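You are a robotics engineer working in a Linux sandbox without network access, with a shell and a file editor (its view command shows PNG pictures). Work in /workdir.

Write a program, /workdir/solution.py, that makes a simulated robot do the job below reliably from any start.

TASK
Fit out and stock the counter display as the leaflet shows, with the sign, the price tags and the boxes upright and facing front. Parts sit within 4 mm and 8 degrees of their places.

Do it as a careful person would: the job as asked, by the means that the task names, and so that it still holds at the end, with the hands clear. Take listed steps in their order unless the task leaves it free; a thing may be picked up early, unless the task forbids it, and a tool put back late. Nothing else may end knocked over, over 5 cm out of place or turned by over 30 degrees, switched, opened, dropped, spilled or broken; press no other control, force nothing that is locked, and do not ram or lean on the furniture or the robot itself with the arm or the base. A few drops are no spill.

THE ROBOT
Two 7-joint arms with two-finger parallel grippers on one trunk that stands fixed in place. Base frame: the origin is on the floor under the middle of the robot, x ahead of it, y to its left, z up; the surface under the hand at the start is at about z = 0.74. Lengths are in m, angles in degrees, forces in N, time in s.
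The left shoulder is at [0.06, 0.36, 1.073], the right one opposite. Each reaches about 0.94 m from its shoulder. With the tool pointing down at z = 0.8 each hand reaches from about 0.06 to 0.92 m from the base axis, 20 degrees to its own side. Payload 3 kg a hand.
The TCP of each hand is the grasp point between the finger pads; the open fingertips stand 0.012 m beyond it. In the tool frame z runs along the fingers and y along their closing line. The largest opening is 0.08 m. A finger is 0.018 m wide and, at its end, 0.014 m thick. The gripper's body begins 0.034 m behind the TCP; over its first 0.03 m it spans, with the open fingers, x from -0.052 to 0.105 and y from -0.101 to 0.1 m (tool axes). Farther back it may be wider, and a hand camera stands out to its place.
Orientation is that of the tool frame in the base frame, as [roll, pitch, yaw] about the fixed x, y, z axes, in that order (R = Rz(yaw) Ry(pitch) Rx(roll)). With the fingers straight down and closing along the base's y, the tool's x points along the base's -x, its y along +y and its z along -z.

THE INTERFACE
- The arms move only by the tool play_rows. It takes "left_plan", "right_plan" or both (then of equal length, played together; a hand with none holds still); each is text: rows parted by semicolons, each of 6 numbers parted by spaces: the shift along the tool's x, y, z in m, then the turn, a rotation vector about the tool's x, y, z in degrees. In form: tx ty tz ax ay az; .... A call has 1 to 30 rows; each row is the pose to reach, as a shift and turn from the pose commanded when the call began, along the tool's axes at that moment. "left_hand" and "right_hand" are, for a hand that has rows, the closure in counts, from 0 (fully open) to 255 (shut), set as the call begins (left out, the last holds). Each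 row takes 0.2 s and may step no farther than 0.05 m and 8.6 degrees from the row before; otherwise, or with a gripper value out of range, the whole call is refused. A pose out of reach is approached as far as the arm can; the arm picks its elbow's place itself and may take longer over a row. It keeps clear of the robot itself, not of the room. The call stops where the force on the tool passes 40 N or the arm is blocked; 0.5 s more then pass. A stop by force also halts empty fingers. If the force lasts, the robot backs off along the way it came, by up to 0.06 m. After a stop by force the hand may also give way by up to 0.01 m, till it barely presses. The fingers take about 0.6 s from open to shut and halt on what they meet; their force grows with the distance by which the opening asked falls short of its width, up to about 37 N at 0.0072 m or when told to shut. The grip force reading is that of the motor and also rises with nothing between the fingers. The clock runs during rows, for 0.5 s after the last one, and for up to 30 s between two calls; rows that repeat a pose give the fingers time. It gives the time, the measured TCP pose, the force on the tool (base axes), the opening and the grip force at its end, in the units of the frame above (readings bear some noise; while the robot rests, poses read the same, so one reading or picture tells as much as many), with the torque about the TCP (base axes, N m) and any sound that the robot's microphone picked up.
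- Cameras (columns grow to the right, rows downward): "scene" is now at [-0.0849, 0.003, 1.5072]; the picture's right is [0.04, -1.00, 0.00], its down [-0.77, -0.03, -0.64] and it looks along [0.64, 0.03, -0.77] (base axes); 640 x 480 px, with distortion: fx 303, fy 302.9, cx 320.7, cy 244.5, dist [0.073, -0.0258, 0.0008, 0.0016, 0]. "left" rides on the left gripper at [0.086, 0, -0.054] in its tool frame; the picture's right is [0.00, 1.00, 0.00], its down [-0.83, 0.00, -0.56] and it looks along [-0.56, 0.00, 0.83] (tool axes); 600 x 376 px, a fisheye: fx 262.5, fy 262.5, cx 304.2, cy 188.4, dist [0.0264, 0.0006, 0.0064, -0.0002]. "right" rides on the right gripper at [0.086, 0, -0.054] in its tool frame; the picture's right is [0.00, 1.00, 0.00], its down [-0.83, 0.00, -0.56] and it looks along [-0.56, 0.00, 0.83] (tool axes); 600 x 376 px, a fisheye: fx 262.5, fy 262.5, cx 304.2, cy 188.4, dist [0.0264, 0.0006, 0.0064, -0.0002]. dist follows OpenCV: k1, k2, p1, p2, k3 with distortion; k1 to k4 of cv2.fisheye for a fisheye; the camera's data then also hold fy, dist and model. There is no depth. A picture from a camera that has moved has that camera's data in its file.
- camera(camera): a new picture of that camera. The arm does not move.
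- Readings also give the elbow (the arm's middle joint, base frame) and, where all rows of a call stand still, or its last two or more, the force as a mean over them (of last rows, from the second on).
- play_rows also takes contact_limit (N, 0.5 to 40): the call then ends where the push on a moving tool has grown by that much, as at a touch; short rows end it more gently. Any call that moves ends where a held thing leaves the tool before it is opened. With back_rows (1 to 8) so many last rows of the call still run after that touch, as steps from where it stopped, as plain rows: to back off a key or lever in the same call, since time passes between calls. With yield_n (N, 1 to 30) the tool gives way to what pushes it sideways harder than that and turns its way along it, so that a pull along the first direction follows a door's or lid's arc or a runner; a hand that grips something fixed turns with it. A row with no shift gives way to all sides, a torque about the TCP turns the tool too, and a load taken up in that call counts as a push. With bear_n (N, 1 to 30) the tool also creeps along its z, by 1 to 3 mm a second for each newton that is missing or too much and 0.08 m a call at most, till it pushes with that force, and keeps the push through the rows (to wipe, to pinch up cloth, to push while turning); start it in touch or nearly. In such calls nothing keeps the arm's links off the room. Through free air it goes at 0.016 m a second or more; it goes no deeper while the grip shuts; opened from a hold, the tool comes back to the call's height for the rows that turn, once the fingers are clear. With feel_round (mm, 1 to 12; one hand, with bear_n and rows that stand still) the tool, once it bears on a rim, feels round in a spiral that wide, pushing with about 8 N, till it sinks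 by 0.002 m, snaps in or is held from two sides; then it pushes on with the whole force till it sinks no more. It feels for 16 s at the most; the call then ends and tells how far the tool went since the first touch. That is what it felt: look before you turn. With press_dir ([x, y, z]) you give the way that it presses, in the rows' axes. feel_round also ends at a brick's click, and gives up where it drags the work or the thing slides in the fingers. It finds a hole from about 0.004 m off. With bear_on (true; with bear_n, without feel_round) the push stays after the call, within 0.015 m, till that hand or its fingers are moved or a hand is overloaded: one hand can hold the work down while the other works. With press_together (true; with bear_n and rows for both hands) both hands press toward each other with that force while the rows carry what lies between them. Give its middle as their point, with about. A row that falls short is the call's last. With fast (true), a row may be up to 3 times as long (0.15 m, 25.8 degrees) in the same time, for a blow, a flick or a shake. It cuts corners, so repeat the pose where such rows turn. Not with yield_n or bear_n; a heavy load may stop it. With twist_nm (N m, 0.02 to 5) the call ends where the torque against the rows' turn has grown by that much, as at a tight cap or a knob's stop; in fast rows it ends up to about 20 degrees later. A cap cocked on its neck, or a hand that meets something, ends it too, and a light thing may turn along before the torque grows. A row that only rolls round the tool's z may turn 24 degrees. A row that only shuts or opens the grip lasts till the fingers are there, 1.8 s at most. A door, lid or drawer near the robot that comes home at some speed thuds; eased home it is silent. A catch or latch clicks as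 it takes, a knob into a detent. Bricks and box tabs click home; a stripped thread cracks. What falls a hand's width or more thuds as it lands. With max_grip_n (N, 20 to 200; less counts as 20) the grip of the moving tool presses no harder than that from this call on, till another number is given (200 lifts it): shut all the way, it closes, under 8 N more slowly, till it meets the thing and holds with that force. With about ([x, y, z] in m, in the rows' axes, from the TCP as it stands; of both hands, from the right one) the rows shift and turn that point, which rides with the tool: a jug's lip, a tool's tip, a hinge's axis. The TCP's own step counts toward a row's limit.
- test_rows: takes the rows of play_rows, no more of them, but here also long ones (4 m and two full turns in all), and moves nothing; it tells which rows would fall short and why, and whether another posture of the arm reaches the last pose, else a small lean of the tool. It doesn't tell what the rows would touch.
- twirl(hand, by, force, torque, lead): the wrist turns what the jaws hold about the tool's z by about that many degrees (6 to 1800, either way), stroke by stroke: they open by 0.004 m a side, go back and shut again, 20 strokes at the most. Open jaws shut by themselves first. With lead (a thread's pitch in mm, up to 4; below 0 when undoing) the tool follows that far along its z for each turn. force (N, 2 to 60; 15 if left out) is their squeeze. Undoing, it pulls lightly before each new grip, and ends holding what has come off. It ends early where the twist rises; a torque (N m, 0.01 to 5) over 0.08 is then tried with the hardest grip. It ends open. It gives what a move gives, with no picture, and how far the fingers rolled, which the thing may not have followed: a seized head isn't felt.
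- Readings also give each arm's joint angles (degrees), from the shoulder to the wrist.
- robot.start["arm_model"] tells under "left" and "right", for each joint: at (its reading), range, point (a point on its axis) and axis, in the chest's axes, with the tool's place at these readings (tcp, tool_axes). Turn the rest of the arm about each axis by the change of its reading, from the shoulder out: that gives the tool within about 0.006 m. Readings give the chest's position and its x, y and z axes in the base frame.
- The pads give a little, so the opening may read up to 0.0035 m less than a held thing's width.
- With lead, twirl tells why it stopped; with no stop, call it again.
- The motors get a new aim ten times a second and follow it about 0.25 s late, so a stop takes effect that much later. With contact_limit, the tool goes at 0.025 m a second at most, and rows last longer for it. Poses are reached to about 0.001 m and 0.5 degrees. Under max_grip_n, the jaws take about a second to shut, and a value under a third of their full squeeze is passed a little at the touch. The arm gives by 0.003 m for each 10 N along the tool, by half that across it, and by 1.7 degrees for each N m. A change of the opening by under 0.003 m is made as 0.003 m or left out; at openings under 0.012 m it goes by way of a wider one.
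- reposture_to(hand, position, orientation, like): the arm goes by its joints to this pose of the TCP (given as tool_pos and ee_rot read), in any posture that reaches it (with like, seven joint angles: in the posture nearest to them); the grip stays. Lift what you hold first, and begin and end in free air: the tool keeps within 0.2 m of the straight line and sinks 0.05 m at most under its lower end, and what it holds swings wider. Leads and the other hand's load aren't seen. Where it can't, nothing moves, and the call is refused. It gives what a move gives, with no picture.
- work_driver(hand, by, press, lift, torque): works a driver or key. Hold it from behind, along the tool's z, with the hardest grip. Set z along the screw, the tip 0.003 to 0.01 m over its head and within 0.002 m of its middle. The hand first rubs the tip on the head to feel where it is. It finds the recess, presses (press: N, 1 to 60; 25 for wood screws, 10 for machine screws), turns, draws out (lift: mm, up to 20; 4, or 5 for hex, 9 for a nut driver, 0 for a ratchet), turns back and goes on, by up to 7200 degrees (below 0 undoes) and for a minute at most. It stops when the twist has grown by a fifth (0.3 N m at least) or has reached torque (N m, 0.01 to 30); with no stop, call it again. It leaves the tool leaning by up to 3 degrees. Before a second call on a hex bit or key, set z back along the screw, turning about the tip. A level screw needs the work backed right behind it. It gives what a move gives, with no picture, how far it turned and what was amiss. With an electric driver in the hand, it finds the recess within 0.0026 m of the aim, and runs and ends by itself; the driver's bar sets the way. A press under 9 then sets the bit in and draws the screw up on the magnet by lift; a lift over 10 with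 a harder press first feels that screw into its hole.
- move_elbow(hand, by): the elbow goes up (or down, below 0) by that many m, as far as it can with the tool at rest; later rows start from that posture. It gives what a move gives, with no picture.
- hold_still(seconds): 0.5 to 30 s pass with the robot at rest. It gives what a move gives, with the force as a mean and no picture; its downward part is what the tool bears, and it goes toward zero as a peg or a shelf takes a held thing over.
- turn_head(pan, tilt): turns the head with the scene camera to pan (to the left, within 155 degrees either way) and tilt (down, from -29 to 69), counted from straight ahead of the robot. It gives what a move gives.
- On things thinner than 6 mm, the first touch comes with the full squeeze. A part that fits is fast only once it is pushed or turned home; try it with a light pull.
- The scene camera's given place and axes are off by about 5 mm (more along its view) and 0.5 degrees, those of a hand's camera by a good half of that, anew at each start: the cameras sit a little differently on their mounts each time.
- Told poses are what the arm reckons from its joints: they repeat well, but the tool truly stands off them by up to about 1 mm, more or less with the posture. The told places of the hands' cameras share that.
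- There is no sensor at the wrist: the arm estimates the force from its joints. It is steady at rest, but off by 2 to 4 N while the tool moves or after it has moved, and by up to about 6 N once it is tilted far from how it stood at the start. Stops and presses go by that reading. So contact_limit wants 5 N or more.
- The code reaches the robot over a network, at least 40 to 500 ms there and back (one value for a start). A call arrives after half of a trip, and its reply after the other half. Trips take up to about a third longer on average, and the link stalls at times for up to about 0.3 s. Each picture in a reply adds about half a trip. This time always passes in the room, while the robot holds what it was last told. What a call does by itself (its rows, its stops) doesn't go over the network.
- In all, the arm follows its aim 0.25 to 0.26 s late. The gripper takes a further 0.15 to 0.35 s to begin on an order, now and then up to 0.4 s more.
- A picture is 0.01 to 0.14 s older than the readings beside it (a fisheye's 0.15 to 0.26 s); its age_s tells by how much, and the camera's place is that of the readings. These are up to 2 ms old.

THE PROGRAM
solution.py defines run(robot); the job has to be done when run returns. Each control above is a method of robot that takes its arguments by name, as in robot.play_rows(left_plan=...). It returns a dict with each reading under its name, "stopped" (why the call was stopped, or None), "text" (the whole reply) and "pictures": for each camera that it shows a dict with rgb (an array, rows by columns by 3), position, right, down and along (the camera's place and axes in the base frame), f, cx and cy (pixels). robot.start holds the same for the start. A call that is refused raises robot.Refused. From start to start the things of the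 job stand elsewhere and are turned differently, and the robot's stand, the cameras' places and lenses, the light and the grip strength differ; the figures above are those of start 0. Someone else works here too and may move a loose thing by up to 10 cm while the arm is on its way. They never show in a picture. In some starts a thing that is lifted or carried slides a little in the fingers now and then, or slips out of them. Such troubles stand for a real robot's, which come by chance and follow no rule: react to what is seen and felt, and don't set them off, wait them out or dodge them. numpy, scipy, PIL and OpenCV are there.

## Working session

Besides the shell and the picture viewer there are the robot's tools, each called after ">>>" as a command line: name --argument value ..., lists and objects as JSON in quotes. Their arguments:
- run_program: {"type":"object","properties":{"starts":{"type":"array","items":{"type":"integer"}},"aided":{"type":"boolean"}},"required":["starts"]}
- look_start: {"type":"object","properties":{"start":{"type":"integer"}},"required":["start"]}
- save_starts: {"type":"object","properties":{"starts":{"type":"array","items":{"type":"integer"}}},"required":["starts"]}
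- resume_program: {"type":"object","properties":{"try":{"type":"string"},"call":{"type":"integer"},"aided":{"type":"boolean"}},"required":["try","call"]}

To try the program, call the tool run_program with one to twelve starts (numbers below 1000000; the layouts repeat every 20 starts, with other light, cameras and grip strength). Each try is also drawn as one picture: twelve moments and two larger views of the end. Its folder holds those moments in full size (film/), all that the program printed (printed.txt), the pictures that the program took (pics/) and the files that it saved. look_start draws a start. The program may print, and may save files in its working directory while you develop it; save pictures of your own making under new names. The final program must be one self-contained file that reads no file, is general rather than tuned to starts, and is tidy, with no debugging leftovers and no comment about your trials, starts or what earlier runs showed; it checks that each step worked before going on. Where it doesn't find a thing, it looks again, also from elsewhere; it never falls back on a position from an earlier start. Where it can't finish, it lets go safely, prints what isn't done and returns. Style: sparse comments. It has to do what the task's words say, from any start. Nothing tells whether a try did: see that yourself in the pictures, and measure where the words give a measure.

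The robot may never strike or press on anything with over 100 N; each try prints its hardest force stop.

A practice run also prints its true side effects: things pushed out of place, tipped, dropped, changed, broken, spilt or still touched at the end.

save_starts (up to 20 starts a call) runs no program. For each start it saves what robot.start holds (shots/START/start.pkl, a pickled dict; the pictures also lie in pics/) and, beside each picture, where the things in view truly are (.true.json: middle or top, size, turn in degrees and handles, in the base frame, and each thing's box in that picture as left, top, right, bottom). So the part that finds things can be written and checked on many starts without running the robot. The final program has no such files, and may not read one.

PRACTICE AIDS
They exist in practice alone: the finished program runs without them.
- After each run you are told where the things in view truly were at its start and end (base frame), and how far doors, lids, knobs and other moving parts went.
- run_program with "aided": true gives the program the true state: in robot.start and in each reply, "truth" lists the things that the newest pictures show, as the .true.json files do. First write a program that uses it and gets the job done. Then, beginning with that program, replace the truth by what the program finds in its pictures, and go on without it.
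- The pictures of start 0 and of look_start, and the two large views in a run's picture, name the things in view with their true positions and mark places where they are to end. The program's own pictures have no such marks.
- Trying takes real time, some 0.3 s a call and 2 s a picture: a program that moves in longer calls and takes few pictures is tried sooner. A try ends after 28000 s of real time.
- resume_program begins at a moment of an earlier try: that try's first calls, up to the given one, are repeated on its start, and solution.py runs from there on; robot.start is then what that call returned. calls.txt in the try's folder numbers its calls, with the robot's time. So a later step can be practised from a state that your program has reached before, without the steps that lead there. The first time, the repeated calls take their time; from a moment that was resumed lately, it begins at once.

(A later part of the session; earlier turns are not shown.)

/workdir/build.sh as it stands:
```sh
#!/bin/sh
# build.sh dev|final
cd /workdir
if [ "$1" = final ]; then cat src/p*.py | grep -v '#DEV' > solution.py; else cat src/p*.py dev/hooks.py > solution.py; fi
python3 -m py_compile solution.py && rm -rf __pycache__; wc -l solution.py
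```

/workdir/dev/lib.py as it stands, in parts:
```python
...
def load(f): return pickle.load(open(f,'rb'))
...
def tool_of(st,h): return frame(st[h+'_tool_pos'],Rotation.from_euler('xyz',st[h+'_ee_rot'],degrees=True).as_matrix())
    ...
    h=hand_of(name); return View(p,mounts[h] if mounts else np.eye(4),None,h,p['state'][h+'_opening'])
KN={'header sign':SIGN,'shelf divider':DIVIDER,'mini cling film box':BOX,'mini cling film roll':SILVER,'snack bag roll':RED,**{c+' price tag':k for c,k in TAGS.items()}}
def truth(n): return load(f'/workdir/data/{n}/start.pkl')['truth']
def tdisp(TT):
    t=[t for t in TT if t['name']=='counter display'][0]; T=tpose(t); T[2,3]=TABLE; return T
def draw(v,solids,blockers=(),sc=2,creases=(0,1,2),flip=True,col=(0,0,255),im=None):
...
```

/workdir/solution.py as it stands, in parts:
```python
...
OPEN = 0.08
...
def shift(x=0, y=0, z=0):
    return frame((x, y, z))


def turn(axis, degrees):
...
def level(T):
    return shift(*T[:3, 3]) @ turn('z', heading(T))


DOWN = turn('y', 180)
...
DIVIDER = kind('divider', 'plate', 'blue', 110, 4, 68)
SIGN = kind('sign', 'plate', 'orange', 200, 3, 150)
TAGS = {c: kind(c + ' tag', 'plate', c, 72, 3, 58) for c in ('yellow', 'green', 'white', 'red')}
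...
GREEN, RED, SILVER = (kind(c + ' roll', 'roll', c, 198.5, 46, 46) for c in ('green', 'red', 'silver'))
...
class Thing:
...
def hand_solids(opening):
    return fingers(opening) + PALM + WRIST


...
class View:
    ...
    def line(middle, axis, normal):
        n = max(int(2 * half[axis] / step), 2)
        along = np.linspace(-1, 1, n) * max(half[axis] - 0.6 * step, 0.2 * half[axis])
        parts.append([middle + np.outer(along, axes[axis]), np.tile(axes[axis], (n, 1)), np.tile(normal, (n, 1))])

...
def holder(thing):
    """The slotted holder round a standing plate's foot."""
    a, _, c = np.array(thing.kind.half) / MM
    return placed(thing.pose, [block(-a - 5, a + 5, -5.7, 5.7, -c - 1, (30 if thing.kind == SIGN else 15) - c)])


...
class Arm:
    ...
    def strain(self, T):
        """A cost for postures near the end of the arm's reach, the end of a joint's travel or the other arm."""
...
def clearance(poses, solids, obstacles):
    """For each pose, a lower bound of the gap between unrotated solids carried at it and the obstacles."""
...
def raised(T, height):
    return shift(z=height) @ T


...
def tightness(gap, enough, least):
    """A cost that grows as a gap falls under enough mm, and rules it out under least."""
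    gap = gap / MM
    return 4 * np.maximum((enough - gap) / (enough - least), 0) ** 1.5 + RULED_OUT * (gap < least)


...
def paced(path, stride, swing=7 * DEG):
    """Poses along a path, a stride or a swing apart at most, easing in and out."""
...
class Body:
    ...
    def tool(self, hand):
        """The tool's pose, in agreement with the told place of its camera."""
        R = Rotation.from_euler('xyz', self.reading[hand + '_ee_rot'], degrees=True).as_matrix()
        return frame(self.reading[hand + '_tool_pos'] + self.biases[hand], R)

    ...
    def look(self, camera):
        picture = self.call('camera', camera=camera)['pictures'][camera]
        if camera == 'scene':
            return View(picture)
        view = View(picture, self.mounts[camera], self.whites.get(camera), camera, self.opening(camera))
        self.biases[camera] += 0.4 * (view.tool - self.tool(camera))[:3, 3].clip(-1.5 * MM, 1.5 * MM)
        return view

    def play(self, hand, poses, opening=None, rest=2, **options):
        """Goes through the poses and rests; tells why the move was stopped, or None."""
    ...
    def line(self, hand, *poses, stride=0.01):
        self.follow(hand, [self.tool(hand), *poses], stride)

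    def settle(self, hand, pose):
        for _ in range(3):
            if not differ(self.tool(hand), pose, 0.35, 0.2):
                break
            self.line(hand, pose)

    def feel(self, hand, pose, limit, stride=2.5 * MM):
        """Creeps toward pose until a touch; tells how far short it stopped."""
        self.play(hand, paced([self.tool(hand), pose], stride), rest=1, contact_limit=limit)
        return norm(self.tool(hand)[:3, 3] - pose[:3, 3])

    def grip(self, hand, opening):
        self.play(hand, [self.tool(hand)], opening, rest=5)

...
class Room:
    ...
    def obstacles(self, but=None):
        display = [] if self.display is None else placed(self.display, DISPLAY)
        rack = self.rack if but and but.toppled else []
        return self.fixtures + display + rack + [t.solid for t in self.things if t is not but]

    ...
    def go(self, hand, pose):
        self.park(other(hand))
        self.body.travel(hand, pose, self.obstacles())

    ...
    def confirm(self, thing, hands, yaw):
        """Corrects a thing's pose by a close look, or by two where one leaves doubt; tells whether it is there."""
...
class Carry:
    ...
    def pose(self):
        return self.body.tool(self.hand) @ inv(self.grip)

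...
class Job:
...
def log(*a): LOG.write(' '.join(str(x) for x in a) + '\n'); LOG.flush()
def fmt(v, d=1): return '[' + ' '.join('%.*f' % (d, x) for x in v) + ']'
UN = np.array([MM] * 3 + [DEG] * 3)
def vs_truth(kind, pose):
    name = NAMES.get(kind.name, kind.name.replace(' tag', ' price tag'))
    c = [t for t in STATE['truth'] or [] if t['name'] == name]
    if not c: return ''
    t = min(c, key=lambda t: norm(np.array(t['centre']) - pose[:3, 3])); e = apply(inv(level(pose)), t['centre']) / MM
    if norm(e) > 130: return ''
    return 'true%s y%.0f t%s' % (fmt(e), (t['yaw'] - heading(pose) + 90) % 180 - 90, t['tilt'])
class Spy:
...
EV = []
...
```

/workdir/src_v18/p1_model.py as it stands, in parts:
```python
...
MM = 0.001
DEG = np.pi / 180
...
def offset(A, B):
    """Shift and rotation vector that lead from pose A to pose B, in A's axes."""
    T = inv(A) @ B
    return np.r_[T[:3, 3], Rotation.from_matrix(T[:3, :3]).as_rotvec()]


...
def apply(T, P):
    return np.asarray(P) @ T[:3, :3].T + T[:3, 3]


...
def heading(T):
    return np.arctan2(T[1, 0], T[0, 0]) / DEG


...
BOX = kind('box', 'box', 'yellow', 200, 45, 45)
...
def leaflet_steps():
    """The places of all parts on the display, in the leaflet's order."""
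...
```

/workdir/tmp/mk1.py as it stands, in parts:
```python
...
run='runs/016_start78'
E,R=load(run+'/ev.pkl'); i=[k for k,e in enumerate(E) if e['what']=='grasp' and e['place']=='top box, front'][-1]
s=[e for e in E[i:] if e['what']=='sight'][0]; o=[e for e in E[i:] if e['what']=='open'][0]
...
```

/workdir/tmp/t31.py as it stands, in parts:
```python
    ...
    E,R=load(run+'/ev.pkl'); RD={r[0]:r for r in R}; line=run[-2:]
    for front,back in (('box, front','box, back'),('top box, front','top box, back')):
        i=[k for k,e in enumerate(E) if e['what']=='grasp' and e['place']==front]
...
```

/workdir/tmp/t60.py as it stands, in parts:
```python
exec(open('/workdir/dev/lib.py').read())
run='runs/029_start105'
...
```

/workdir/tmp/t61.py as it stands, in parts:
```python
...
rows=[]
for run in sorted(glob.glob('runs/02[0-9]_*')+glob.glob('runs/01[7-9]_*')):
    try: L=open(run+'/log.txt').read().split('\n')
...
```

```bash
cd /workdir && cat > tmp/t62.py <<'EOF'
exec(open('/workdir/dev/lib.py').read())
seats={p.name:p for p in leaflet_steps() if p.kind==BOX}
out={k:[] for k in seats}
for run in sorted(glob.glob('runs/02[0-9]_*')):
    if not os.path.exists(run+'/ev.pkl'): continue
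    E,R=load(run+'/ev.pkl'); place=None; rec=None
    for e in E:
        if e['what']=='grasp': place=e['place']; rec=dict(run=run[5:].replace('start',''),drop=0); 
        if place not in seats: continue
        if e['what']=='grasp': out[place].append(rec); rec['drop']=(e['grasp'][6][2,3]-(e['display']@seats[place].pose)[2,3])/MM; rec['grasp']=e['grasp']
        td=[t for t in e['truth'] or [] if t['name']=='counter display']
        D=e['display'].copy()
        if td: rec['derr']=apply(inv(D),td[0]['centre'])[:2]/MM
        S=D@seats[place].pose
        tb=[apply(inv(S),t['centre'])/MM for t in e['truth'] or [] if t['name']=='mini cling film box']
        if e['what']=='sight':
            rec['sight']=offset(D,e['fit'][0])[:2]/MM
        if e['what']=='watch':
            st=[r for r in R if r[0]<=e['call']][-1][3]; T=tool_of(st,rec['grasp'][1])@inv(e['grip'])
            c=[apply(inv(T),t['centre'])/MM for t in e['truth'] or [] if t['name']=='mini cling film box']
            if c: rec['held']=min(c,key=norm)[:2]
        if e['what']=='down' and 'short' not in rec:
            st=[r for r in R if r[0]<=e['call']][-1][3]; rec['short']=(tool_of(st,rec['grasp'][1])@inv(rec['grasp'][4]))[2,3]/MM-S[2,3]/MM-rec['drop']
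        if e['what']=='post' and tb and 'short' in rec and 'end' not in rec: rec['end']=min(tb,key=norm); rec['fit']=offset(S,e['fit'][0])[:2]/MM
for k in('box, back','box, front'):
    print(k)
    for r in out[k]:
        if all(x in r for x in('derr','held','end','short')):
            print('  %-9s drop%3.0f aim-true y %5.1f short %4.1f | end y %5.1f z %4.1f | sight y %4.1f derr y %4.1f  fit-true %s'%(r['run'],r['drop'],r['held'][1]-r['derr'][1],r['short'],r['end'][1]-r['derr'][1],r['end'][2],r['sight'][1],r['derr'][1],(r['fit']-r['end'][:2]).round(1)))
EOF
python3 tmp/t62.py
```

```text
box, back
  024_84    drop  0 aim-true y  -0.8 short -0.8 | end y  -0.5 z  0.2 | sight y -0.0 derr y  0.0  fit-true [0.6 0.6]
  024_85    drop  0 aim-true y   0.2 short  0.6 | end y   0.1 z  0.4 | sight y -0.3 derr y -0.1  fit-true [ 0. -0.]
  024_86    drop  0 aim-true y   1.2 short  0.2 | end y   0.5 z  0.1 | sight y  0.3 derr y -1.0  fit-true [0.2 1.6]
  024_89    drop  0 aim-true y  -1.3 short  0.3 | end y  -1.4 z  0.2 | sight y  0.2 derr y  0.7  fit-true [-0.4  1.3]
  024_90    drop  0 aim-true y   0.4 short  0.5 | end y   0.4 z  0.3 | sight y  0.1 derr y -0.2  fit-true [-0.6  0.7]
  024_91    drop  0 aim-true y  -0.5 short  0.4 | end y  -0.4 z  0.3 | sight y  0.5 derr y  0.7  fit-true [1.6 0.7]
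  024_92    drop  0 aim-true y  -0.3 short -0.3 | end y   0.2 z  0.2 | sight y  0.1 derr y  0.3  fit-true [-0.9  0.2]
  024_93    drop  0 aim-true y  -0.8 short  0.1 | end y  -0.4 z  0.2 | sight y -0.3 derr y  0.7  fit-true [0.  0.1]
  024_94    drop  0 aim-true y   0.1 short -0.2 | end y  -0.4 z  0.2 | sight y -0.4 derr y  0.7  fit-true [-0.1 -0.1]
  024_98    drop  0 aim-true y  -1.1 short  0.3 | end y  -0.3 z  0.2 | sight y  0.5 derr y  0.8  fit-true [ 1.3 -0.7]
  024_99    drop  0 aim-true y  -0.6 short -0.1 | end y  -0.8 z  0.1 | sight y -0.0 derr y  0.3  fit-true [-1.2  0.7]
  029_100   drop  0 aim-true y  -1.9 short  3.5 | end y  -0.5 z  0.3 | sight y  2.3 derr y  0.8  fit-true [1.  1.7]
  029_101   drop  0 aim-true y  -0.8 short -0.0 | end y  -1.2 z  0.3 | sight y  1.1 derr y  0.5  fit-true [0.5 1.5]
  029_102   drop  0 aim-true y  -1.1 short -0.0 | end y  -1.4 z  0.3 | sight y  0.4 derr y  1.3  fit-true [-0.9  0.7]
  029_104   drop  0 aim-true y  -2.1 short -0.5 | end y  -1.8 z -0.0 | sight y  0.9 derr y  1.2  fit-true [-0.1  1.1]
  029_105   drop  0 aim-true y  -1.3 short -0.2 | end y   0.0 z  0.3 | sight y  1.1 derr y  1.3  fit-true [-0.2  0. ]
  029_106   drop  0 aim-true y  -1.6 short  0.4 | end y  -0.3 z  0.3 | sight y  1.5 derr y  1.7  fit-true [-0.4 -0.4]
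  029_107   drop  0 aim-true y  -0.4 short  5.4 | end y  -0.9 z  0.1 | sight y  1.4 derr y  1.1  fit-true [ 0.6 -0.1]
  029_108   drop  0 aim-true y  -0.4 short  0.7 | end y  -0.3 z  0.3 | sight y -0.2 derr y  0.4  fit-true [0.7 0.4]
  029_109   drop  0 aim-true y   0.5 short  0.1 | end y   0.3 z  0.3 | sight y -0.2 derr y  0.3  fit-true [-0.   0.1]
  029_110   drop  0 aim-true y  -0.0 short  0.5 | end y   0.1 z  0.3 | sight y  0.5 derr y  1.3  fit-true [-1.7 -0.5]
  029_111   drop  0 aim-true y  -1.4 short -0.2 | end y  -1.0 z  0.3 | sight y  0.4 derr y  1.5  fit-true [ 0.4 -0.2]
box, front
  024_84    drop 21 aim-true y  -0.3 short  0.3 | end y  -0.0 z  0.2 | sight y -0.1 derr y  0.0  fit-true [0.9 0.4]
  024_85    drop 21 aim-true y   0.8 short -1.2 | end y   1.6 z  0.4 | sight y -0.3 derr y -0.1  fit-true [-0.2 -0.6]
  024_86    drop 20 aim-true y   0.3 short -0.7 | end y  -0.0 z  0.1 | sight y -1.0 derr y -1.0  fit-true [0.7 1.5]
  024_89    drop 21 aim-true y  -0.7 short -0.0 | end y  -1.9 z  0.2 | sight y  1.1 derr y  0.7  fit-true [-0.4  1.4]
  024_90    drop 20 aim-true y   0.3 short -0.6 | end y  -0.3 z  0.3 | sight y  0.6 derr y -0.2  fit-true [-0.5  1.2]
  024_91    drop 20 aim-true y  -0.9 short -1.4 | end y  -0.9 z  0.3 | sight y -0.3 derr y  0.7  fit-true [1.1 0.8]
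  024_92    drop 21 aim-true y  -1.0 short -0.7 | end y  -0.3 z  0.2 | sight y -0.9 derr y  0.3  fit-true [-0.4  0.5]
  024_93    drop 21 aim-true y  -0.8 short -0.7 | end y  -0.0 z  0.2 | sight y -0.2 derr y  0.7  fit-true [ 0.3 -0.4]
  024_94    drop 21 aim-true y  -0.5 short -1.3 | end y   0.1 z  0.2 | sight y -0.5 derr y  0.7  fit-true [ 0.1 -0.2]
  024_98    drop 21 aim-true y  -1.0 short -2.1 | end y  -0.9 z  0.2 | sight y -0.6 derr y  0.8  fit-true [ 1.7 -0.6]
  024_99    drop 21 aim-true y  -0.4 short -0.0 | end y  -0.4 z  0.1 | sight y -0.8 derr y  0.3  fit-true [-0.1  0.7]
  029_100   drop 22 aim-true y  -1.7 short -0.9 | end y   1.0 z  3.3 | sight y  0.9 derr y  0.8  fit-true [ 2.  -1.1]
  029_101   drop 21 aim-true y  -0.2 short -1.6 | end y   0.1 z  0.3 | sight y  1.3 derr y  0.5  fit-true [0.6 1. ]
  029_102   drop 21 aim-true y  -1.3 short -1.0 | end y   0.1 z  0.3 | sight y  0.9 derr y  1.3  fit-true [-1.  -0.2]
  029_104   drop 20 aim-true y  -2.1 short -0.9 | end y  -1.3 z -0.0 | sight y -0.7 derr y  1.2  fit-true [0.3 0.4]
  029_105   drop 21 aim-true y  -1.3 short -2.3 | end y  -1.5 z  0.3 | sight y  0.3 derr y  1.3  fit-true [0.1 0.8]
  029_106   drop 21 aim-true y  -0.8 short -1.4 | end y  -0.8 z  0.3 | sight y  1.7 derr y  1.7  fit-true [-0.5 -0.2]
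  029_107   drop 22 aim-true y  -1.1 short -0.4 | end y   2.6 z  0.1 | sight y  0.1 derr y  1.1  fit-true [ 0.3 -0.1]
  029_108   drop 22 aim-true y  -0.4 short -0.6 | end y   0.5 z  0.3 | sight y -1.1 derr y  0.4  fit-true [ 1.1 -0.2]
  029_109   drop 21 aim-true y  -0.3 short -0.5 | end y  -0.2 z  0.3 | sight y -0.9 derr y  0.3  fit-true [-0.2  0.2]
  029_110   drop 22 aim-true y  -1.3 short -0.9 | end y  -1.6 z  0.3 | sight y  0.4 derr y  1.3  fit-true [-1.8 -0.1]
  029_111   drop 21 aim-true y  -1.0 short -2.1 | end y  -1.5 z  0.3 | sight y  0.7 derr y  1.5  fit-true [ 0.4 -0.6]
```

```bash
cd /workdir && cat > tmp/t63.py <<'EOF'
exec(open('/workdir/dev/lib.py').read())
for run in sorted(glob.glob('runs/02[349]_*')):
    if not os.path.exists(run+'/ev.pkl'): continue
    E,R=load(run+'/ev.pkl'); D=E[-1]['display']; ts=[]
    for e in E:
        td=[t for t in e['truth'] or [] if t['name']=='counter display']
        if td: ts.append((tuple((apply(inv(D),td[0]['centre'])[:2]/MM).round(1)),td[0]['yaw']))
    S=np.array([offset(e['display'],e['fit'][0])[[0,1,5]]/[MM,MM,DEG] for e in E if e['what']=='sight'])
    print(run[5:],'hd%.1f'%heading(D),[(float(a[0]),float(a[1]),y) for a,y in dict.fromkeys(ts)],'sight mean',S.mean(0).round(1),'sd',S.std(0).round(1),'sup%.2f'%E[0]['fit'][1])
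EOF
python3 tmp/t63.py; diff src_v16/p2_vision.py src/p2_vision.py | head -80
```

```text
024_start83 hd-89.5 [(0.1, -0.1, -90.0)] sight mean [ 0.3  0.3 -0. ] sd [1.1 0.6 0.1] sup0.75
024_start84 hd-89.5 [(-0.5, 0.0, -90.0)] sight mean [0.1 0.1 0. ] sd [0.8 0.4 0.1] sup0.72
024_start85 hd-91.2 [(0.5, -0.1, -91.0)] sight mean [ 0.5  0.6 -0. ] sd [1.2 0.8 0.1] sup0.78
024_start86 hd-90.5 [(0.1, -1.0, -91.0)] sight mean [-0.1  0.1 -0. ] sd [1.2 0.6 0.1] sup0.75
024_start89 hd-89.9 [(0.2, 0.7, -90.0), (-0.8, -0.3, -90.0)] sight mean [-0.1  0.3 -0.1] sd [1.  1.  0.1] sup0.75
024_start90 hd-92.6 [(1.1, -0.2, -93.0)] sight mean [0.6 0.1 0. ] sd [1.1 0.7 0.2] sup0.78
024_start91 hd-91.4 [(0.1, 0.7, -91.0)] sight mean [ 0.3  0.3 -0. ] sd [1.5 0.5 0.1] sup0.75
024_start92 hd-86.6 [(0.5, 0.3, -87.0), (-0.6, -0.7, -87.0)] sight mean [ 0.1 -0.2 -0. ] sd [0.5 0.6 0.1] sup0.72
024_start93 hd-86.9 [(-0.5, 0.7, -87.0)] sight mean [ 0.3  0.  -0. ] sd [0.6 0.4 0.1] sup0.76
024_start94 hd-91.0 [(0.0, 0.7, -91.0)] sight mean [0.4 0.2 0. ] sd [0.5 0.5 0.1] sup0.78
024_start98 hd-92.5 [(-1.8, 0.8, -93.0)] sight mean [-0.2  0.4  0. ] sd [0.6 0.6 0.1] sup0.71
024_start99 hd-90.7 [(1.1, 0.3, -91.0)] sight mean [ 0.3 -0.  -0. ] sd [0.8 0.7 0.1] sup0.73
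029_start100 hd1.6 [(-1.6, -0.3, 1.0), (-1.6, 0.7, 1.0), (-2.6, 0.8, 1.0)] sight mean [-0.4  0.3 -0.1] sd [0.9 1.  0.2] sup0.80
029_start101 hd-94.5 [(0.4, 0.5, -95.0)] sight mean [-0.1  0.5 -0. ] sd [1.2 1.  0.1] sup0.76
029_start102 hd-91.5 [(0.7, 1.3, -91.0)] sight mean [0.4 0.7 0. ] sd [0.7 0.9 0.2] sup0.74
029_start103 hd-89.7 [(0.5, 0.6, -90.0)] sight mean [-0.3  0.5  0. ] sd [0.5 0.5 0.1] sup0.75
029_start104 hd-89.6 [(-0.0, 1.2, -90.0), (-1.0, 1.2, -90.0)] sight mean [ 0.3  0.4 -0.1] sd [0.6 0.7 0.2] sup0.70
029_start105 hd-91.3 [(0.7, 1.3, -91.0), (-0.3, 1.3, -91.0)] sight mean [-0.4  0.8  0. ] sd [0.8 0.8 0.2] sup0.72
029_start106 hd-90.4 [(1.3, 1.7, -90.0), (2.3, 0.7, -90.0)] sight mean [ 1.2  1.2 -0.1] sd [0.8 0.8 0.2] sup0.73
029_start107 hd2.4 [(0.3, 1.1, 2.0), (-0.7, 1.1, 2.0)] sight mean [ 0.1  1.  -0.1] sd [1.  0.9 0.1] sup0.64
029_start108 hd-8.1 [(-1.1, 0.4, -8.0)] sight mean [-0.   0.1  0. ] sd [0.9 1.2 0.2] sup0.72
029_start109 hd-90.1 [(0.9, 0.3, -90.0)] sight mean [0.3 0.3 0.1] sd [1.1 0.5 0.1] sup0.80
029_start110 hd-92.8 [(2.3, 1.3, -93.0)] sight mean [0.2 0.7 0. ] sd [1.2 0.8 0.1] sup0.76
029_start111 hd-91.2 [(-0.7, 1.5, -91.0)] sight mean [-0.1  0.4 -0. ] sd [0.5 0.5 0.1] sup0.78
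101a102,103
>         if name == 'text':
>             return np.minimum(4 * cv2.blur(self.colour('dark') * ramp(sat, 0.35, 0.2), (9, 9)), 1)
455a458,489
> 
> 
> def spot_fallen(views, kind, origin, ceiling):
>     """Likely poses, at any tilt, of a plate that fell from origin and whose lowest point lies under ceiling."""
>     a, _, c = np.array(kind.half) / MM
>     row, column = np.linspace(-0.8, 0.8, 5) * a, np.linspace(-0.6, 0.6, 3) * c
>     parts = (np.r_[grid(row, [0], both([c - 2])), grid(both([a - 2]), [0], column)], grid(row, [0], [-0.75 * c]),
>              grid(row / 3, [0], [0.15 * c]), grid(row, [0], both([c + 6])), grid(both([a + 6]), [0], column))
> 
>     def poses(X):
>         R = turns('yxz', X[:, 3:])
>         return level(origin) @ frames(X[:, :3] * MM + np.outer(abs(R[:, 2]) @ kind.half + TABLE - origin[2, 3], [0, 0, 1]), R)
> 
>     def score(view, T):
>         own = np.where(view.usable, cv2.dilate(view.colour(kind.colour), np.ones((2, 2))), 0.3)
>         uv = [view.project(P @ T[:, :3, :3].transpose(0, 2, 1) + T[:, None, :3, 3]) for P in parts]
>         rim, foot, middle, over, beside = (view.sample(own, p).mean(1) for p in uv)
>         text = view.sample(view.colour('text'), uv[2]).mean(1)
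>         front = (((view.eye - T[:, :3, 3]) * T[:, :3, 1]).sum(1) < 0) & (kind in TAGS.values())
>         return (np.prod(0.1 + np.array([rim, foot, np.where(front, text, middle * (1 - text))]), 0)
>                 * np.sqrt((1.1 - over) * (1.1 - beside)))
> 
>     low, high = np.array([[-400, -400, 0, -25, -130, -70], [400, 400, (ceiling - TABLE) / MM, 25, 130, 70]])
>     X = RANDOM.uniform(low, high, (60000, 6))
>     X[:, [0, 1, 3, 5]] = RANDOM.normal(size=(len(X), 4)) * [35, 50, 5, 15]
>     for size in (1, 0.7, 0.5, 0.3, 0.2):
>         X = X[np.argsort(-np.prod([score(view, poses(X)) for view in views], 0))]
>         distinct = np.unique(np.round(X[:, [0, 1, 4]] / 25), axis=0, return_index=True)[1]
>         best = X[np.sort(distinct)[:int(100 * size)]]
>         X = np.repeat(best, 80, 0)
>         X = np.r_[best, (X + RANDOM.normal(size=X.shape) * size * [6, 6, 5, 4, 10, 5]).clip(low, high)]
>     return poses(best[:8])
```

```bash
cd /workdir && ls dev; ls tmp | tr '\n' ' '; ls runs | awk -F_ '{print $1}' | uniq -c | tr '\n' ' '; grep -ln "swing\|overshoot" dev/*.py tmp/*.py src_v12/*.py; grep -n "def let_go" -A8 src_v12/p6*.py src_v12/p5*.py 2>/dev/null | head -30
```

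```text
anom.py
ba.py
base.py
cal4.pkl
drops.py
drops2.py
fit4.pkl
fitdisp.py
hooks.py
lib.py
mont.py
ortho.py
show.py
a.png b.png cal.pkl col.py e1.py e2.py e3.py e4.py e40.py e41.py e42.py e43.py e44.py e45.py e5.py e6.py e7.py edit.py fallen.pkl loose.py low.pkl m.png mk1.py o1 o1.txt o2 o2.txt r0.png r1.png r2.png s13.png s4.png solution_keep.py src_draft t1.py t10.py t11.py t12.py t13.py t14.py t15.py t16.py t17.py t18.py t19.py t2.py t20.py t21.py t22.py t23.py t24.py t25.py t26.py t27.py t28.py t29.py t3.py t30.py t31.py t32.py t4.py t40.py t41.py t42.py t43.py t44.py t45.py t46.py t47.py t48.py t49.py t5.py t50.py t51.py t52.py t6.py t60.py t61.py t62.py t63.py t7.py t8.py t9.py u1.py u10.py u11.py u12.py u13.py u14.py u15.py u16.py u17.py u18.py u19.py u2.py u20.py u3.py u4.py u5.py u6.py u7.py u8.py u9.py v1.py v2.py v3.py v4.py worlds.pkl       1 002       1 003       1 004       1 005       1 006       1 007      10 008       9 009       1 010       6 011       6 012       1 013       4 014      12 015      12 016       1 017       1 018       1 019       1 020       1 021       1 022       1 023      12 024       6 025       3 026       2 027       3 028      12 029 tmp/e40.py
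tmp/solution_keep.py
src_v12/p3_plan.py
src_v12/p4_body.py
src_v12/p6_job.py:98:    def let_go(self, opening):
src_v12/p6_job.py-99-        self.body.grip(self.hand, opening)
src_v12/p6_job.py-100-        dev('open', self.room, self.hand, self.thing)  #DEV
src_v12/p6_job.py-101-        self.body.line(self.hand, withdrawn(self.body.tool(self.hand), self.kind, 35 * MM), stride=0.008)
src_v12/p6_job.py-102-
src_v12/p6_job.py-103-    def put_back(self):
src_v12/p6_job.py-104-        """Returns the thing to where it came from, or else sets it down where it is."""
src_v12/p6_job.py-105-        if differ(self.pose, self.thing.pose, 2, 10):
src_v12/p6_job.py-106-            with suppress(Setback):
```

```bash
cd /workdir && for f in tmp/e4[0-5].py; do echo "--- $f"; head -40 $f | cut -c1-170; done | head -150; for r in 017 018 019 020 021 022 023; do d=$(ls -d runs/${r}_*); echo "== $d"; head -c 900 $d/printed.txt; done
```

```text
--- tmp/e40.py
exec(open('/workdir/tmp/edit.py').read())
sub(P1, "pair('box', BOX, -BAY, UPPER, 30.5)", "pair('box', BOX, -BAY, UPPER, 30.75)")
sub(P1, "UPPER[1] + 45), 30.5)", "UPPER[1] + 45), 30.75)")
sub(P3, """    height = [c - 22, c - 8] if kind.form == 'plate' else [c - 9, c - 3]
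    return np.array([[11 - a, a - 11], height, [-60, 60], [0, 0], [0, 0], [0, 0], [0, 0]])
""", """    height, drop = ([c - 22, c - 8], 0) if kind.form == 'plate' else ([c - 9, c - 3], 24)
    return np.array([[11 - a, a - 11], height, [-60, 60], [0, 0], [0, 0], [0, drop], [0, 0]])
""")
sub(P3, """    cost += (drop + abs(miss)) / 8 + 2 * ramp(drop, 11, 24) + 2 * ramp(abs(miss), 9, 19) + RULED_OUT * (abs(miss) > drop)
    cost += 0.1 * abs(height - grasp_bounds(kind)[1].mean())
""", """    cost += drop / 14 + 0.1 * abs(height - grasp_bounds(kind)[1].mean())
    if kind.form == 'roll':
        cost += drop / 18 + abs(miss) / 8 + 2 * ramp(drop, 11, 24) + 2 * ramp(abs(miss), 9, 19) + RULED_OUT * (abs(miss) > drop)
    # On letting go the jaws swing wide for a moment. A roll that they nudge rolls back, a box stays off its place.
    cost += (12 if kind == BOX else 1) * ramp(clearance(tools, fingers(width + 14 * MM), obstacles), 2 * MM, -3 * MM)
""")
sub(P3, "release: where the thing is let go, a roll perhaps just over its seat.", "release: where the thing is let go, just over its seat if the fingers lack room.")
sub(P6, "DITHERS = [shift(x * MM, y * MM) for x, y in ((0, 0), (0, 1.5), (0, -1.5), (2, 0), (-2, 0))]", "DITHERS = [shift(y=y * MM) for y in (0, 1.5, -1.5, 3, -3)]")
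between(P6, "    def hook(self", "    def deliver(self", '''    def hook(self, aim, rim):
        """Dips one corner of a plate into the slot, slides it to the slot's end and levels it; tells whether it dipped."""
        tilt = tipped(self.kind, 1, 3.5 * MM / self.kind.half[0] / DEG)
        self.lower(aim @ shift(-3.5 * MM) @ tilt, rim + 4 * MM, 10)
        if self.lower(aim @ shift(-3.5 * MM) @ tilt, rim - 5 * MM, 10) > 3 * MM:
            return False
        self.lower(aim @ shift(2 * MM) @ tilt, rim - 5 * MM, 10)
        self.lower(aim @ shift(2 * MM), rim - 6 * MM, 10)
        return True

    def insert(self, aim, target):
        """Lowers a plate into its slot, corner first if need be; tells how far short it ended."""
        rim = self.clear - 20 * MM
        if self.lower(aim, rim + 6 * MM) > 3 * MM:
            return self.clear
        for straight in [False] if self.kind == SIGN else [True, False, False, False]:
            aim, short = self.sight(target) @ (np.eye(4) if straight else next(self.dithers)), rim
            self.hover(aim, rim + 6 * MM)
            if straight or self.hook(aim, rim):
                short = self.lower(aim, -2 * MM, 10)
                if short > 4.5 * MM:
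                    short = self.lower(aim, -2 * MM, 18)
--- tmp/e41.py
exec(open('/workdir/tmp/edit.py').read())
sub(P1, "kind(c + ' roll', 'roll', c, 200, 46, 46)", "kind(c + ' roll', 'roll', c, 198.5, 46, 46)")
sub(P1, "BEVEL = 4 * MM", "BEVEL = 3.5 * MM")
--- tmp/e42.py
exec(open('/workdir/tmp/edit.py').read())
sub(P3, "([c - 22, c - 8], 0) if kind.form == 'plate' else ([c - 9, c - 3], 24)", "([c - 22, c - 8], 0) if kind.form == 'plate' else ([c - 20, c - 3], 22)")
sub(P3, "cost += drop / 14 + 0.1 * abs(height - grasp_bounds(kind)[1].mean())", "cost += drop / 14 + 0.1 * abs(height - (4.5 if kind.form == 'roll' else c / MM - 22))")
--- tmp/e43.py
exec(open('/workdir/tmp/edit.py').read())
sub(P3, "cost += drop / 14 + 0.1", "cost += drop / 30 + 0.1")
sub(P3, "cost += drop / 18 + abs(miss)", "cost += drop / 11 + abs(miss)")
--- tmp/e44.py
exec(open('/workdir/tmp/edit.py').read())
# model
sub(P1, '''        return Solid(self.pose, np.array(self.kind.half), self.kind.form == 'roll')
''', '''        return Solid(self.pose, np.array(self.kind.half), self.kind.form == 'roll')

    @property
    def toppled(self):
        return self.kind.form == 'plate' and self.pose[2, 2] < np.cos(30 * DEG)
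''')
sub(P1, '''def shift(x=0''', '''def frames(p, R):
    T = np.tile(np.eye(4), (len(R), 1, 1))
    T[:, :3, :3], T[:, :3, 3] = R, p
    return T


def turns(axes, degrees):
    return Rotation.from_euler(axes, np.reshape(degrees, (-1, len(axes))), degrees=True).as_matrix()


def shift(x=0''')
sub(P3, '''    spin = Rotation.from_euler('x', roll[:, None], degrees=True).as_matrix()
    T = np.tile(np.eye(4), (len(along), 1, 1))
    T[:, :3, :3] = spin @ Rotation.from_euler('y', lean[:, None], degrees=True).as_matrix()
    T[:, :3, 3] = (spin[:, :, 2] * height[:, None] + np.outer(along, [1, 0, 0])) * MM
    return T @ turn('z', side) @ DOWN
''', '''    spin = turns('x', roll)
    centres = (spin[:, :, 2] * height[:, None] + np.outer(along, [1, 0, 0])) * MM
    return frames(centres, spin @ turns('y', lean)) @ turn('z', side) @ DOWN
''')
sub(P3, '''            joint = np.tile(np.eye(4), (len(q), 1, 1))
            joint[:, :3, :3] = Rotation.from_rotvec(np.outer(angle, axis)).as_matrix()
            joint[:, :3, 3] = point - joint[:, :3, :3] @ point
            T = T @ joint
''', '''            R = Rotation.from_rotvec(np.outer(angle, axis)).as_matrix()
            T = T @ frames(point - R @ point, R)
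''')
# vision
sub(P2, '''def holder(thing):''', '''def spot_fallen(views, kind, origin, ceiling):
    """Likely poses, at any tilt, of a plate that fell from origin and whose lowest point lies under ceiling."""
    a, _, c = np.array(kind.half) / MM
--- tmp/e45.py
exec(open('/workdir/tmp/edit.py').read())
between(P2, "        if name == 'card':", "        if name in ('white', 'silver'):", "")
between(P2, "    rim = np.r_[grid(np.linspace(2 - a", "    def poses(X):", '''    row, column = np.linspace(-0.8, 0.8, 5) * a, np.linspace(-0.6, 0.6, 3) * c
    parts = (np.r_[grid(row, [0], both([c - 2])), grid(both([a - 2]), [0], column)], grid(row, [0], [-0.75 * c]),
             grid(row / 3, [0], [0.15 * c]), grid(row, [0], both([c + 6])), grid(both([a + 6]), [0], column))

''')
between(P2, "        own, text = (np.where", "    low, high = np.array([[-400", '''        own = np.where(view.usable, cv2.dilate(view.colour(kind.colour), np.ones((2, 2)
        uv = [view.project(P @ T[:, :3, :3].transpose(0, 2, 1) + T[:, None, :3, 3]) for P in parts]
        rim, foot, middle, over, beside = (view.sample(own, p).mean(1) for p in uv)
        text = view.sample(view.colour('text'), uv[2]).mean(1)
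        front = (((view.eye - T[:, :3, 3]) * T[:, :3, 1]).sum(1) < 0) & (kind in TAGS.values())
        return (np.prod(0.1 + np.array([rim, foot, np.where(front, text, middle * (1 - text))]), 0)
                * np.sqrt((1.1 - over) * (1.1 - beside)))

''')
sub(P2, "return poses(best[:4])", "return poses(best[:8])")
== runs/017_start78
[0.6409, 0.2988, 0.9081] 0.0449 [0.2, -0.2, 2.2] [([0.702, 0.266, 0.892], -92.0, 0), ([0.64, 0.269, 0.892], -92.0, 0)]
[0.6411, 0.2988, 0.907] 0.0479 [-1.1, 0.4, 1.2] [([0.707, 0.266, 0.892], -94.0, 0), ([0.64, 0.269, 0.892], -93.0, 0)]
[0.6409, 0.2986, 0.9416] 0.0479 [-0.5, 0.8, 0.4] [([0.707, 0.266, 0.892], -94.0, 0), ([0.64, 0.269, 0.892], -93.0, 0)]
== runs/018_start78
135 37.6 0.0449 26.7 [-0.1, 0.2, 2.9] [([0.702, 0.266, 0.892], -92.0), ([0.64, 0.269, 0.892], -92.0)]
122 41.7 0.0449 16.5 [-1.1, 0.1, 3.9] [([0.702, 0.266, 0.892], -92.0), ([0.64, 0.269, 0.892], -92.0)]
115 43.9 0.0449 16.2 [-1.2, -0.1, 1.2] [([0.702, 0.266, 0.892], -92.0), ([0.64, 0.269, 0.892], -92.0)]
110 45.5 0.0459 0.0 [-1.1, -0.2, 1.0] [([0.706, 0.266, 0.892], -94.0), ([0.64, 0.269, 0.892], -92.0)]
104 47.4 0.0459 0.0 [-1.2, -0.2, 1.0] [([0.706, 0.266, 0.892], -94.0), ([0.64, 0.269, 0.892], -92.0)]
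98 49.3 0.0489 0.0 [-1.1, -0.2, 1.0] [([0.706, 0.266, 0.892], -94.0), ([0.64, 0.269, 0.892], -92.0)]
== runs/019_start78
255 0.0 738.7 0.0449 16.0 [([0.702, 0.266, 0.892], -92.0), ([0.64, 0.269, 0.892], -92.0)]
104 47.4 740.3 0.0469 0.1 [([0.707, 0.266, 0.892], -94.0), ([0.64, 0.269, 0.892], -93.0)]
t: 740.3
left_tool_pos: [0.6408, 0.2988, 0.9076]
left_ee_rot: [180.0, 0.3, 87.3]
left_ft_force: [-0.9, -0.3, 0.6]
left_torque: [0.11, -0.05, 0.19]
left_opening: 0.0469
left_grasp_force: 0.1
left_joint angles: [4.0, 18.6, 2.1, 119.7, -0.6, 41.7, -86.4]
left_elbow: [0.2379, 0.3451, 1.346]
right_tool_pos: [0.3183, -0.6192, 1.1537]
right_ee_rot: [-179.7, -0.2, 179.9]
right_ft_force: [0.1, -1.2, 0.8]
right_torque: [0.25, 0.12, -0.03]
right_opening: 0.0797
right_grasp_force: 0.1
right_joint angles: [-14.5, -39.1, -24.1, 139.5, -15.7, 77.6, -30.1]
right_elbow: [-0.0848, -0.3569, 1.3661]
left joints allow a turn about the tool's z of: [130.0, -240.0]
chest position: [0.0002, 0.0, 1.0732]
chest axes: [[1.0, 0.0, 0.0], [== runs/020_start78
up [0.641, 0.2987, 0.9086] 0.0449 [([0.702, 0.266, 0.892], -92.0), ([0.64, 0.269, 0.893], -92.0)]
front [0.649, 0.2988, 0.9091] 0.0449 [([0.707, 0.266, 0.892], -95.0), ([0.648, 0.269, 0.893], -92.0)]
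down [0.6491, 0.2988, 0.9088] 0.0449 [([0.707, 0.266, 0.892], -95.0), ([0.648, 0.269, 0.893], -92.0)]
open [0.649, 0.2986, 0.907] 0.0479 [([0.712, 0.265, 0.892], -95.0), ([0.648, 0.269, 0.892], -92.0)]
open [0.6475, 0.2985, 0.9073] 0.0469 [([0.712, 0.265, 0.892], -95.0), ([0.646, 0.269, 0.892], -92.0)]
open [0.6454, 0.2984, 0.9074] 0.0469 [([0.712, 0.265, 0.892], -95.0), ([0.644, 0.269, 0.892], -92.0)]
open [0.6433, 0.2986, 0.9072] 0.0469 [([0.712, 0.265, 0.892], -95.0), ([0.642, 0.269, 0.892], -92.0)]
open [0.6413, 0.2989, 0.9074] 0.0469 [([0.712, 0.265, 0.892], -95.0), ([0.64, 0.27, 0.892], -92.0)]
== runs/021_start78
113 44.5 738.7 0.0449 26.7 [(0.64, -92.0), (0.702, -92.0)]
103 47.7 740.4 0.0479 0.0 [(0.64, -93.0), (0.707, -93.0)]
reset [(0.646, -93.0), (0.707, -93.0)]
112 44.9 748.2 0.0451 0.7 [(0.646, -93.0), (0.71, -95.0)]
102 48.0 749.8 0.0481 0.1 [(0.646, -93.0), (0.71, -95.0)]
reset [(0.649, -93.0), (0.71, -95.0)]
114 44.2 757.0 0.0449 16.0 [(0.649, -93.0), (0.71, -95.0)]
104 47.4 758.7 0.0477 0.0 [(0.649, -93.0), (0.714, -94.0)]
reset [(0.653, -93.0), (0.714, -94.0)]
111 45.2 765.7 0.0451 0.5 [(0.653, -93.0), (0.713, -94.0)]
reset [(0.653, -93.0), (0.713, -94.0)]
80 54.9 769.7 0.0548 0.0 [(0.653, -93.0), (0.718, -94.0)]
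reset [(0.653, -93.0), (0.713, -94.0)]
== runs/022_start78
[([0.702, 0.266, 0.892], -92.0, 0), ([0.704, 0.267, 0.847], -93.0, 0)]
111 45.2 738.8 0.0451 0.6 [-0.2, -0.2, 0.9] [([0.704, 0.267, 0.847], -93.0, 0), ([0.707, 0.266, 0.892], -94.0, 0)]
101 48.3 740.5 0.0481 0.0 [0.1, 0.2, 0.6] [([0.704, 0.267, 0.847], -93.0, 0), ([0.707, 0.266, 0.892], -94.0, 0)]
91 51.5 742.1 0.0511 0.0 [0.0, 0.1, 0.5] [([0.704, 0.267, 0.847], -93.0, 0), ([0.707, 0.266, 0.892], -94.0, 0)]
80 54.9 743.8 0.0551 0.0 [0.0, 0.1, 0.4] [([0.704, 0.267, 0.847], -93.0, 0), ([0.707, 0.266, 0.892], -94.0, 0)]
101 48.3 745.8 0.0481 0.0 [0.0, 0.1, 0.5] [([0.704, 0.267, 0.847], -93.0, 0), ([0.707, 0.266, 0.892], -94.0, 0)]
== runs/023_start78
[([0.64, 0.269, 0.892], -92.0), ([0.702, 0.266, 0.892], -92.0)]
[0.6407, 0.2988, 0.9258] ([0.64, 0.269, 0.911], -92.0) -> [([0.64, 0.269, 0.892], -92.0), ([0.705, 0.266, 0.892], -93.0)]
[0.6412, 0.299, 0.9261] ([0.64, 0.27, 0.911], -93.0) -> [([0.64, 0.27, 0.892], -93.0), ([0.705, 0.266, 0.892], -93.0)]
[0.6411, 0.299, 0.9264] ([0.64, 0.27, 0.912], -93.0) -> [([0.64, 0.27, 0.892], -93.0), ([0.705, 0.266, 0.892], -93.0)]
[0.6424, 0.319, 0.926] ([0.641, 0.271, 0.912], -92.0) -> [([0.641, 0.271, 0.892], -92.0), ([0.705, 0.266, 0.892], -93.0)]
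[0.6423, 0.3191, 0.9261] ([0.641, 0.27, 0.912], -92.0) -> [([0.641, 0.27, 0.892], -92.0), ([0.705, 0.266, 0.892], -93.0)]
[0.6435, 0.3441, 0.9264] ([0.641, 0.27, 0.912], -92.0) -> [([0.641, 0.271, 0.892], -92.0), ([0.705, 0.266, 0.892], -93.0)]
```

>>> save_starts --starts '[100,103,105,110]'

```text
shots/100: start.pkl, pics/000_scene.true.json, pics/000_right.true.json, pics/000_left.true.json
shots/103: start.pkl, pics/000_scene.true.json, pics/000_right.true.json, pics/000_left.true.json
shots/105: start.pkl, pics/000_scene.true.json, pics/000_right.true.json, pics/000_left.true.json
shots/110: start.pkl, pics/000_scene.true.json, pics/000_right.true.json, pics/000_left.true.json
```

```bash
cd /workdir && cat dev/drops2.py; sed -n '588,594p' runs/029_start105/calls.txt | cut -c1-150; sed -n '338,344p' runs/029_start100/calls.txt | cut -c1-150; head -3 runs/029_start100/calls.txt | cut -c1-150
```

```text
# ---- practice only: let each tag fall once over its slot
_rise = Carry.rise; DROPPED = set()
def rise(self):
    if self.kind in TAGS.values() and self.kind not in DROPPED:
        DROPPED.add(self.kind); body, hand = self.body, self.hand; tool = body.tool(hand)
        rng = np.random.default_rng(int(tool[0, 3] * 1e6)); h = rng.uniform(18, 30) * MM
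        body.line(hand, raised(tool, h)); T = raised(tool, h) @ shift(rng.uniform(-4, 4) * MM, rng.choice([-1, 1]) * rng.uniform(2.5, 5) * MM) @ turn('x', rng.uniform(-3, 3)); body.line(hand, T)
        body.play(hand, paced([T, raised(T, 0.05)], 0.012), 0.05); body.call('hold_still', seconds=1); body.grip(hand, 0)
        raise Setback('practice drop')
    _rise(self)
Carry.rise = rise
def _work(self):
    self.room.survey()
    for place in self.steps[:7]:
        try: self.fulfil(place)
        except Exception as e: log('GAVE UP', place.name, traceback.format_exc()[-300:] if not isinstance(e, (Setback, Stuck)) else e)
Job.work = _work
588 1237.7 s play_rows
589 1240.4 s reposture_to
590 1242.7 s play_rows
591 1242.9 s camera
592 1245.7 s play_rows
593 1245.9 s camera
594 1280.9 s play_rows
338 673.6 s play_rows
339 675.6 s play_rows
340 675.7 s camera
341 678.6 s play_rows
342 678.8 s camera
343 703.3 s play_rows
344 703.4 s camera
1 4.1 s play_rows
2 6.0 s reposture_to
3 10.0 s play_rows
```

```bash
cd /workdir && cat > dev/resume.py <<'EOF'
"""python3 dev/resume.py TEST.py RUN:CALL [RUN:CALL ...] -> solution.py that goes on from those moments (practice only)"""
import sys,base64,zlib,subprocess
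exec(open('/workdir/dev/lib.py').read())
states=[]
for a in sys.argv[2:]:
    name,call=a.split(':'); call=int(call); run='/workdir/runs/'+name; n=name.split('start')[1]
    E,R=load(run+'/ev.pkl'); e=[e for e in E if e['call']<=call][-1]
    nxt=[x for x in E if x['call']>call]
    if nxt and nxt[0]['what'] in ('grasp','note','post','pre'): e=nxt[0]
    st=load(f'/workdir/shots/{n}/start.pkl'); st={k:v for k,v in st.items()}
    st['pictures']={h:{**p,'rgb':np.full((376,600,3),128,np.uint8)} for h,p in st['pictures'].items() if h!='scene'}
    rd={}
    for r in R:
        if r[0]<=call: rd.update(r[3])
    first=[x for x in E if x['what']=='grasp'][0]
    states.append(dict(start=st,t=rd['t'],reading=rd,display=e['display'],mounts=e['mounts'],whites=e['whites'],things=e['things'],first=first['things'],place=[x['place'] for x in E if x['what']=='grasp' and x['call']<=call][-1],tool=rd['left_tool_pos']+rd['right_tool_pos']))
blob=base64.b64encode(zlib.compress(pickle.dumps(states))).decode()
subprocess.run(['/workdir/build.sh','dev'])
open('/workdir/solution.py','a').write('''

import base64, zlib
STATES = pickle.loads(zlib.decompress(base64.b64decode(%r)))
KINDS = {k.name: k for k in [DIVIDER, SIGN, BOX, GREEN, RED, SILVER, *TAGS.values()]}
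def restore(robot):
    s = min(STATES, key=lambda s: abs(s['t'] - robot.start['t']) + 100 * norm(np.array(s['tool']) - (robot.start['left_tool_pos'] + robot.start['right_tool_pos'])))
    robot.start = {**s['start'], **s['reading'], **{k: v for k, v in robot.start.items() if k != 'pictures'}, 'arm_model': s['start']['arm_model'], 'chest position': s['start']['chest position'], 'chest axes': s['start']['chest axes']}
    job = Job(robot); room = job.room; job.body.mounts, job.body.whites, room.display = s['mounts'], s['whites'], s['display']
    room.things = [Thing(KINDS[k], p) for k, p in s['things']]
    room.rack = [x for k, p in s['first'] if KINDS[k].form == 'plate' for x in holder(Thing(KINDS[k], p))]
    job.emptied = [Thing(KINDS[k], p) for k, p in s['first'] if not any(norm(t.pose[:3, 3] - p[:3, 3]) < 0.01 for t in room.things)]
    for place in job.steps:
        if place.name == s['place']: break
        job.done[place.name] = min((t for t in room.things if t.kind == place.kind), key=lambda t: norm((t.pose - room.display @ place.pose)[:3, 3]))
    return job, s
def place_of(job, name): return [p for p in job.steps if p.name == name][0]
def true_err(job, name):
    p = place_of(job, name); return vs_truth(p.kind, job.room.display @ p.pose)
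'''%blob+open(sys.argv[1]).read()+'''
def run(robot):
    try: spy = Spy(robot); job, s = restore(spy); test(job, s, spy)
    except Exception: log(traceback.format_exc()); print(traceback.format_exc()[-900:])
    pickle.dump((EV, REC), open('ev.pkl', 'wb'))
''')
EOF
cat > tmp/x1.py <<'EOF'
def test(job, s, spy):
    room, body = job.room, job.body; hand = 'left'
    name = 'top box, front' if 'silver' in s['place'] else 'box, front'
    place = place_of(job, name); seat = room.display @ place.pose
    thing = min((t for t in room.things if t.kind == BOX), key=lambda t: norm((t.pose - seat)[:3, 3]))
    def report(tag):
        body.look(hand); print(tag, 'F', body.reading[hand + '_ft_force'], fmt(apply(inv(seat), body.tool(hand)[:3, 3]) / MM), [true_err(job, n) for n in ('box, back', 'box, front', 'top box, back', 'top box, front')])
    for rep in range(2):
        print(room.confirm(thing, [hand], 0), fmt(offset(seat, thing.pose) / UN))
        grips = [shift(x * MM, 0, (22.5 + 12) * MM) @ turn('z', side) @ DOWN for side in (90, -90) for x in (0, -10, -20, -30)]
        flat = level(thing.pose); flat[2, 3] = seat[2, 3]
        cost = [body.arms[hand].strain((flat @ g)[None])[0] + tightness(clearance((flat @ g)[None], hand_solids(OPEN), room.obstacles(thing)), 10, 3)[0] + abs(g[0, 3]) * 30 for g in grips]
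        g = grips[int(np.argmin(cost))]; print(np.round(cost, 1))
        body.grip(hand, OPEN); room.go(hand, raised(flat @ g, 0.02)); body.settle(hand, raised(flat @ g, 0.02))
        print('short', body.feel(hand, raised(flat @ g, -0.003), 6) / MM); report('touch')
        T = body.tool(hand); G = seat @ inv(flat) @ T
        body.play(hand, [T, T], bear_n=8); report('pressed')
        T = body.tool(hand); G[2, 3] = T[2, 3]
        print(body.play(hand, paced([T, G], 1.5 * MM, 1 * DEG), bear_n=8)); report('dragged')
        body.line(hand, raised(body.tool(hand), 0.03)); report('lifted')
        thing.pose = seat
EOF
python3 dev/resume.py tmp/x1.py 029_start105:593 029_start100:342
```

```text
1752 solution.py
```

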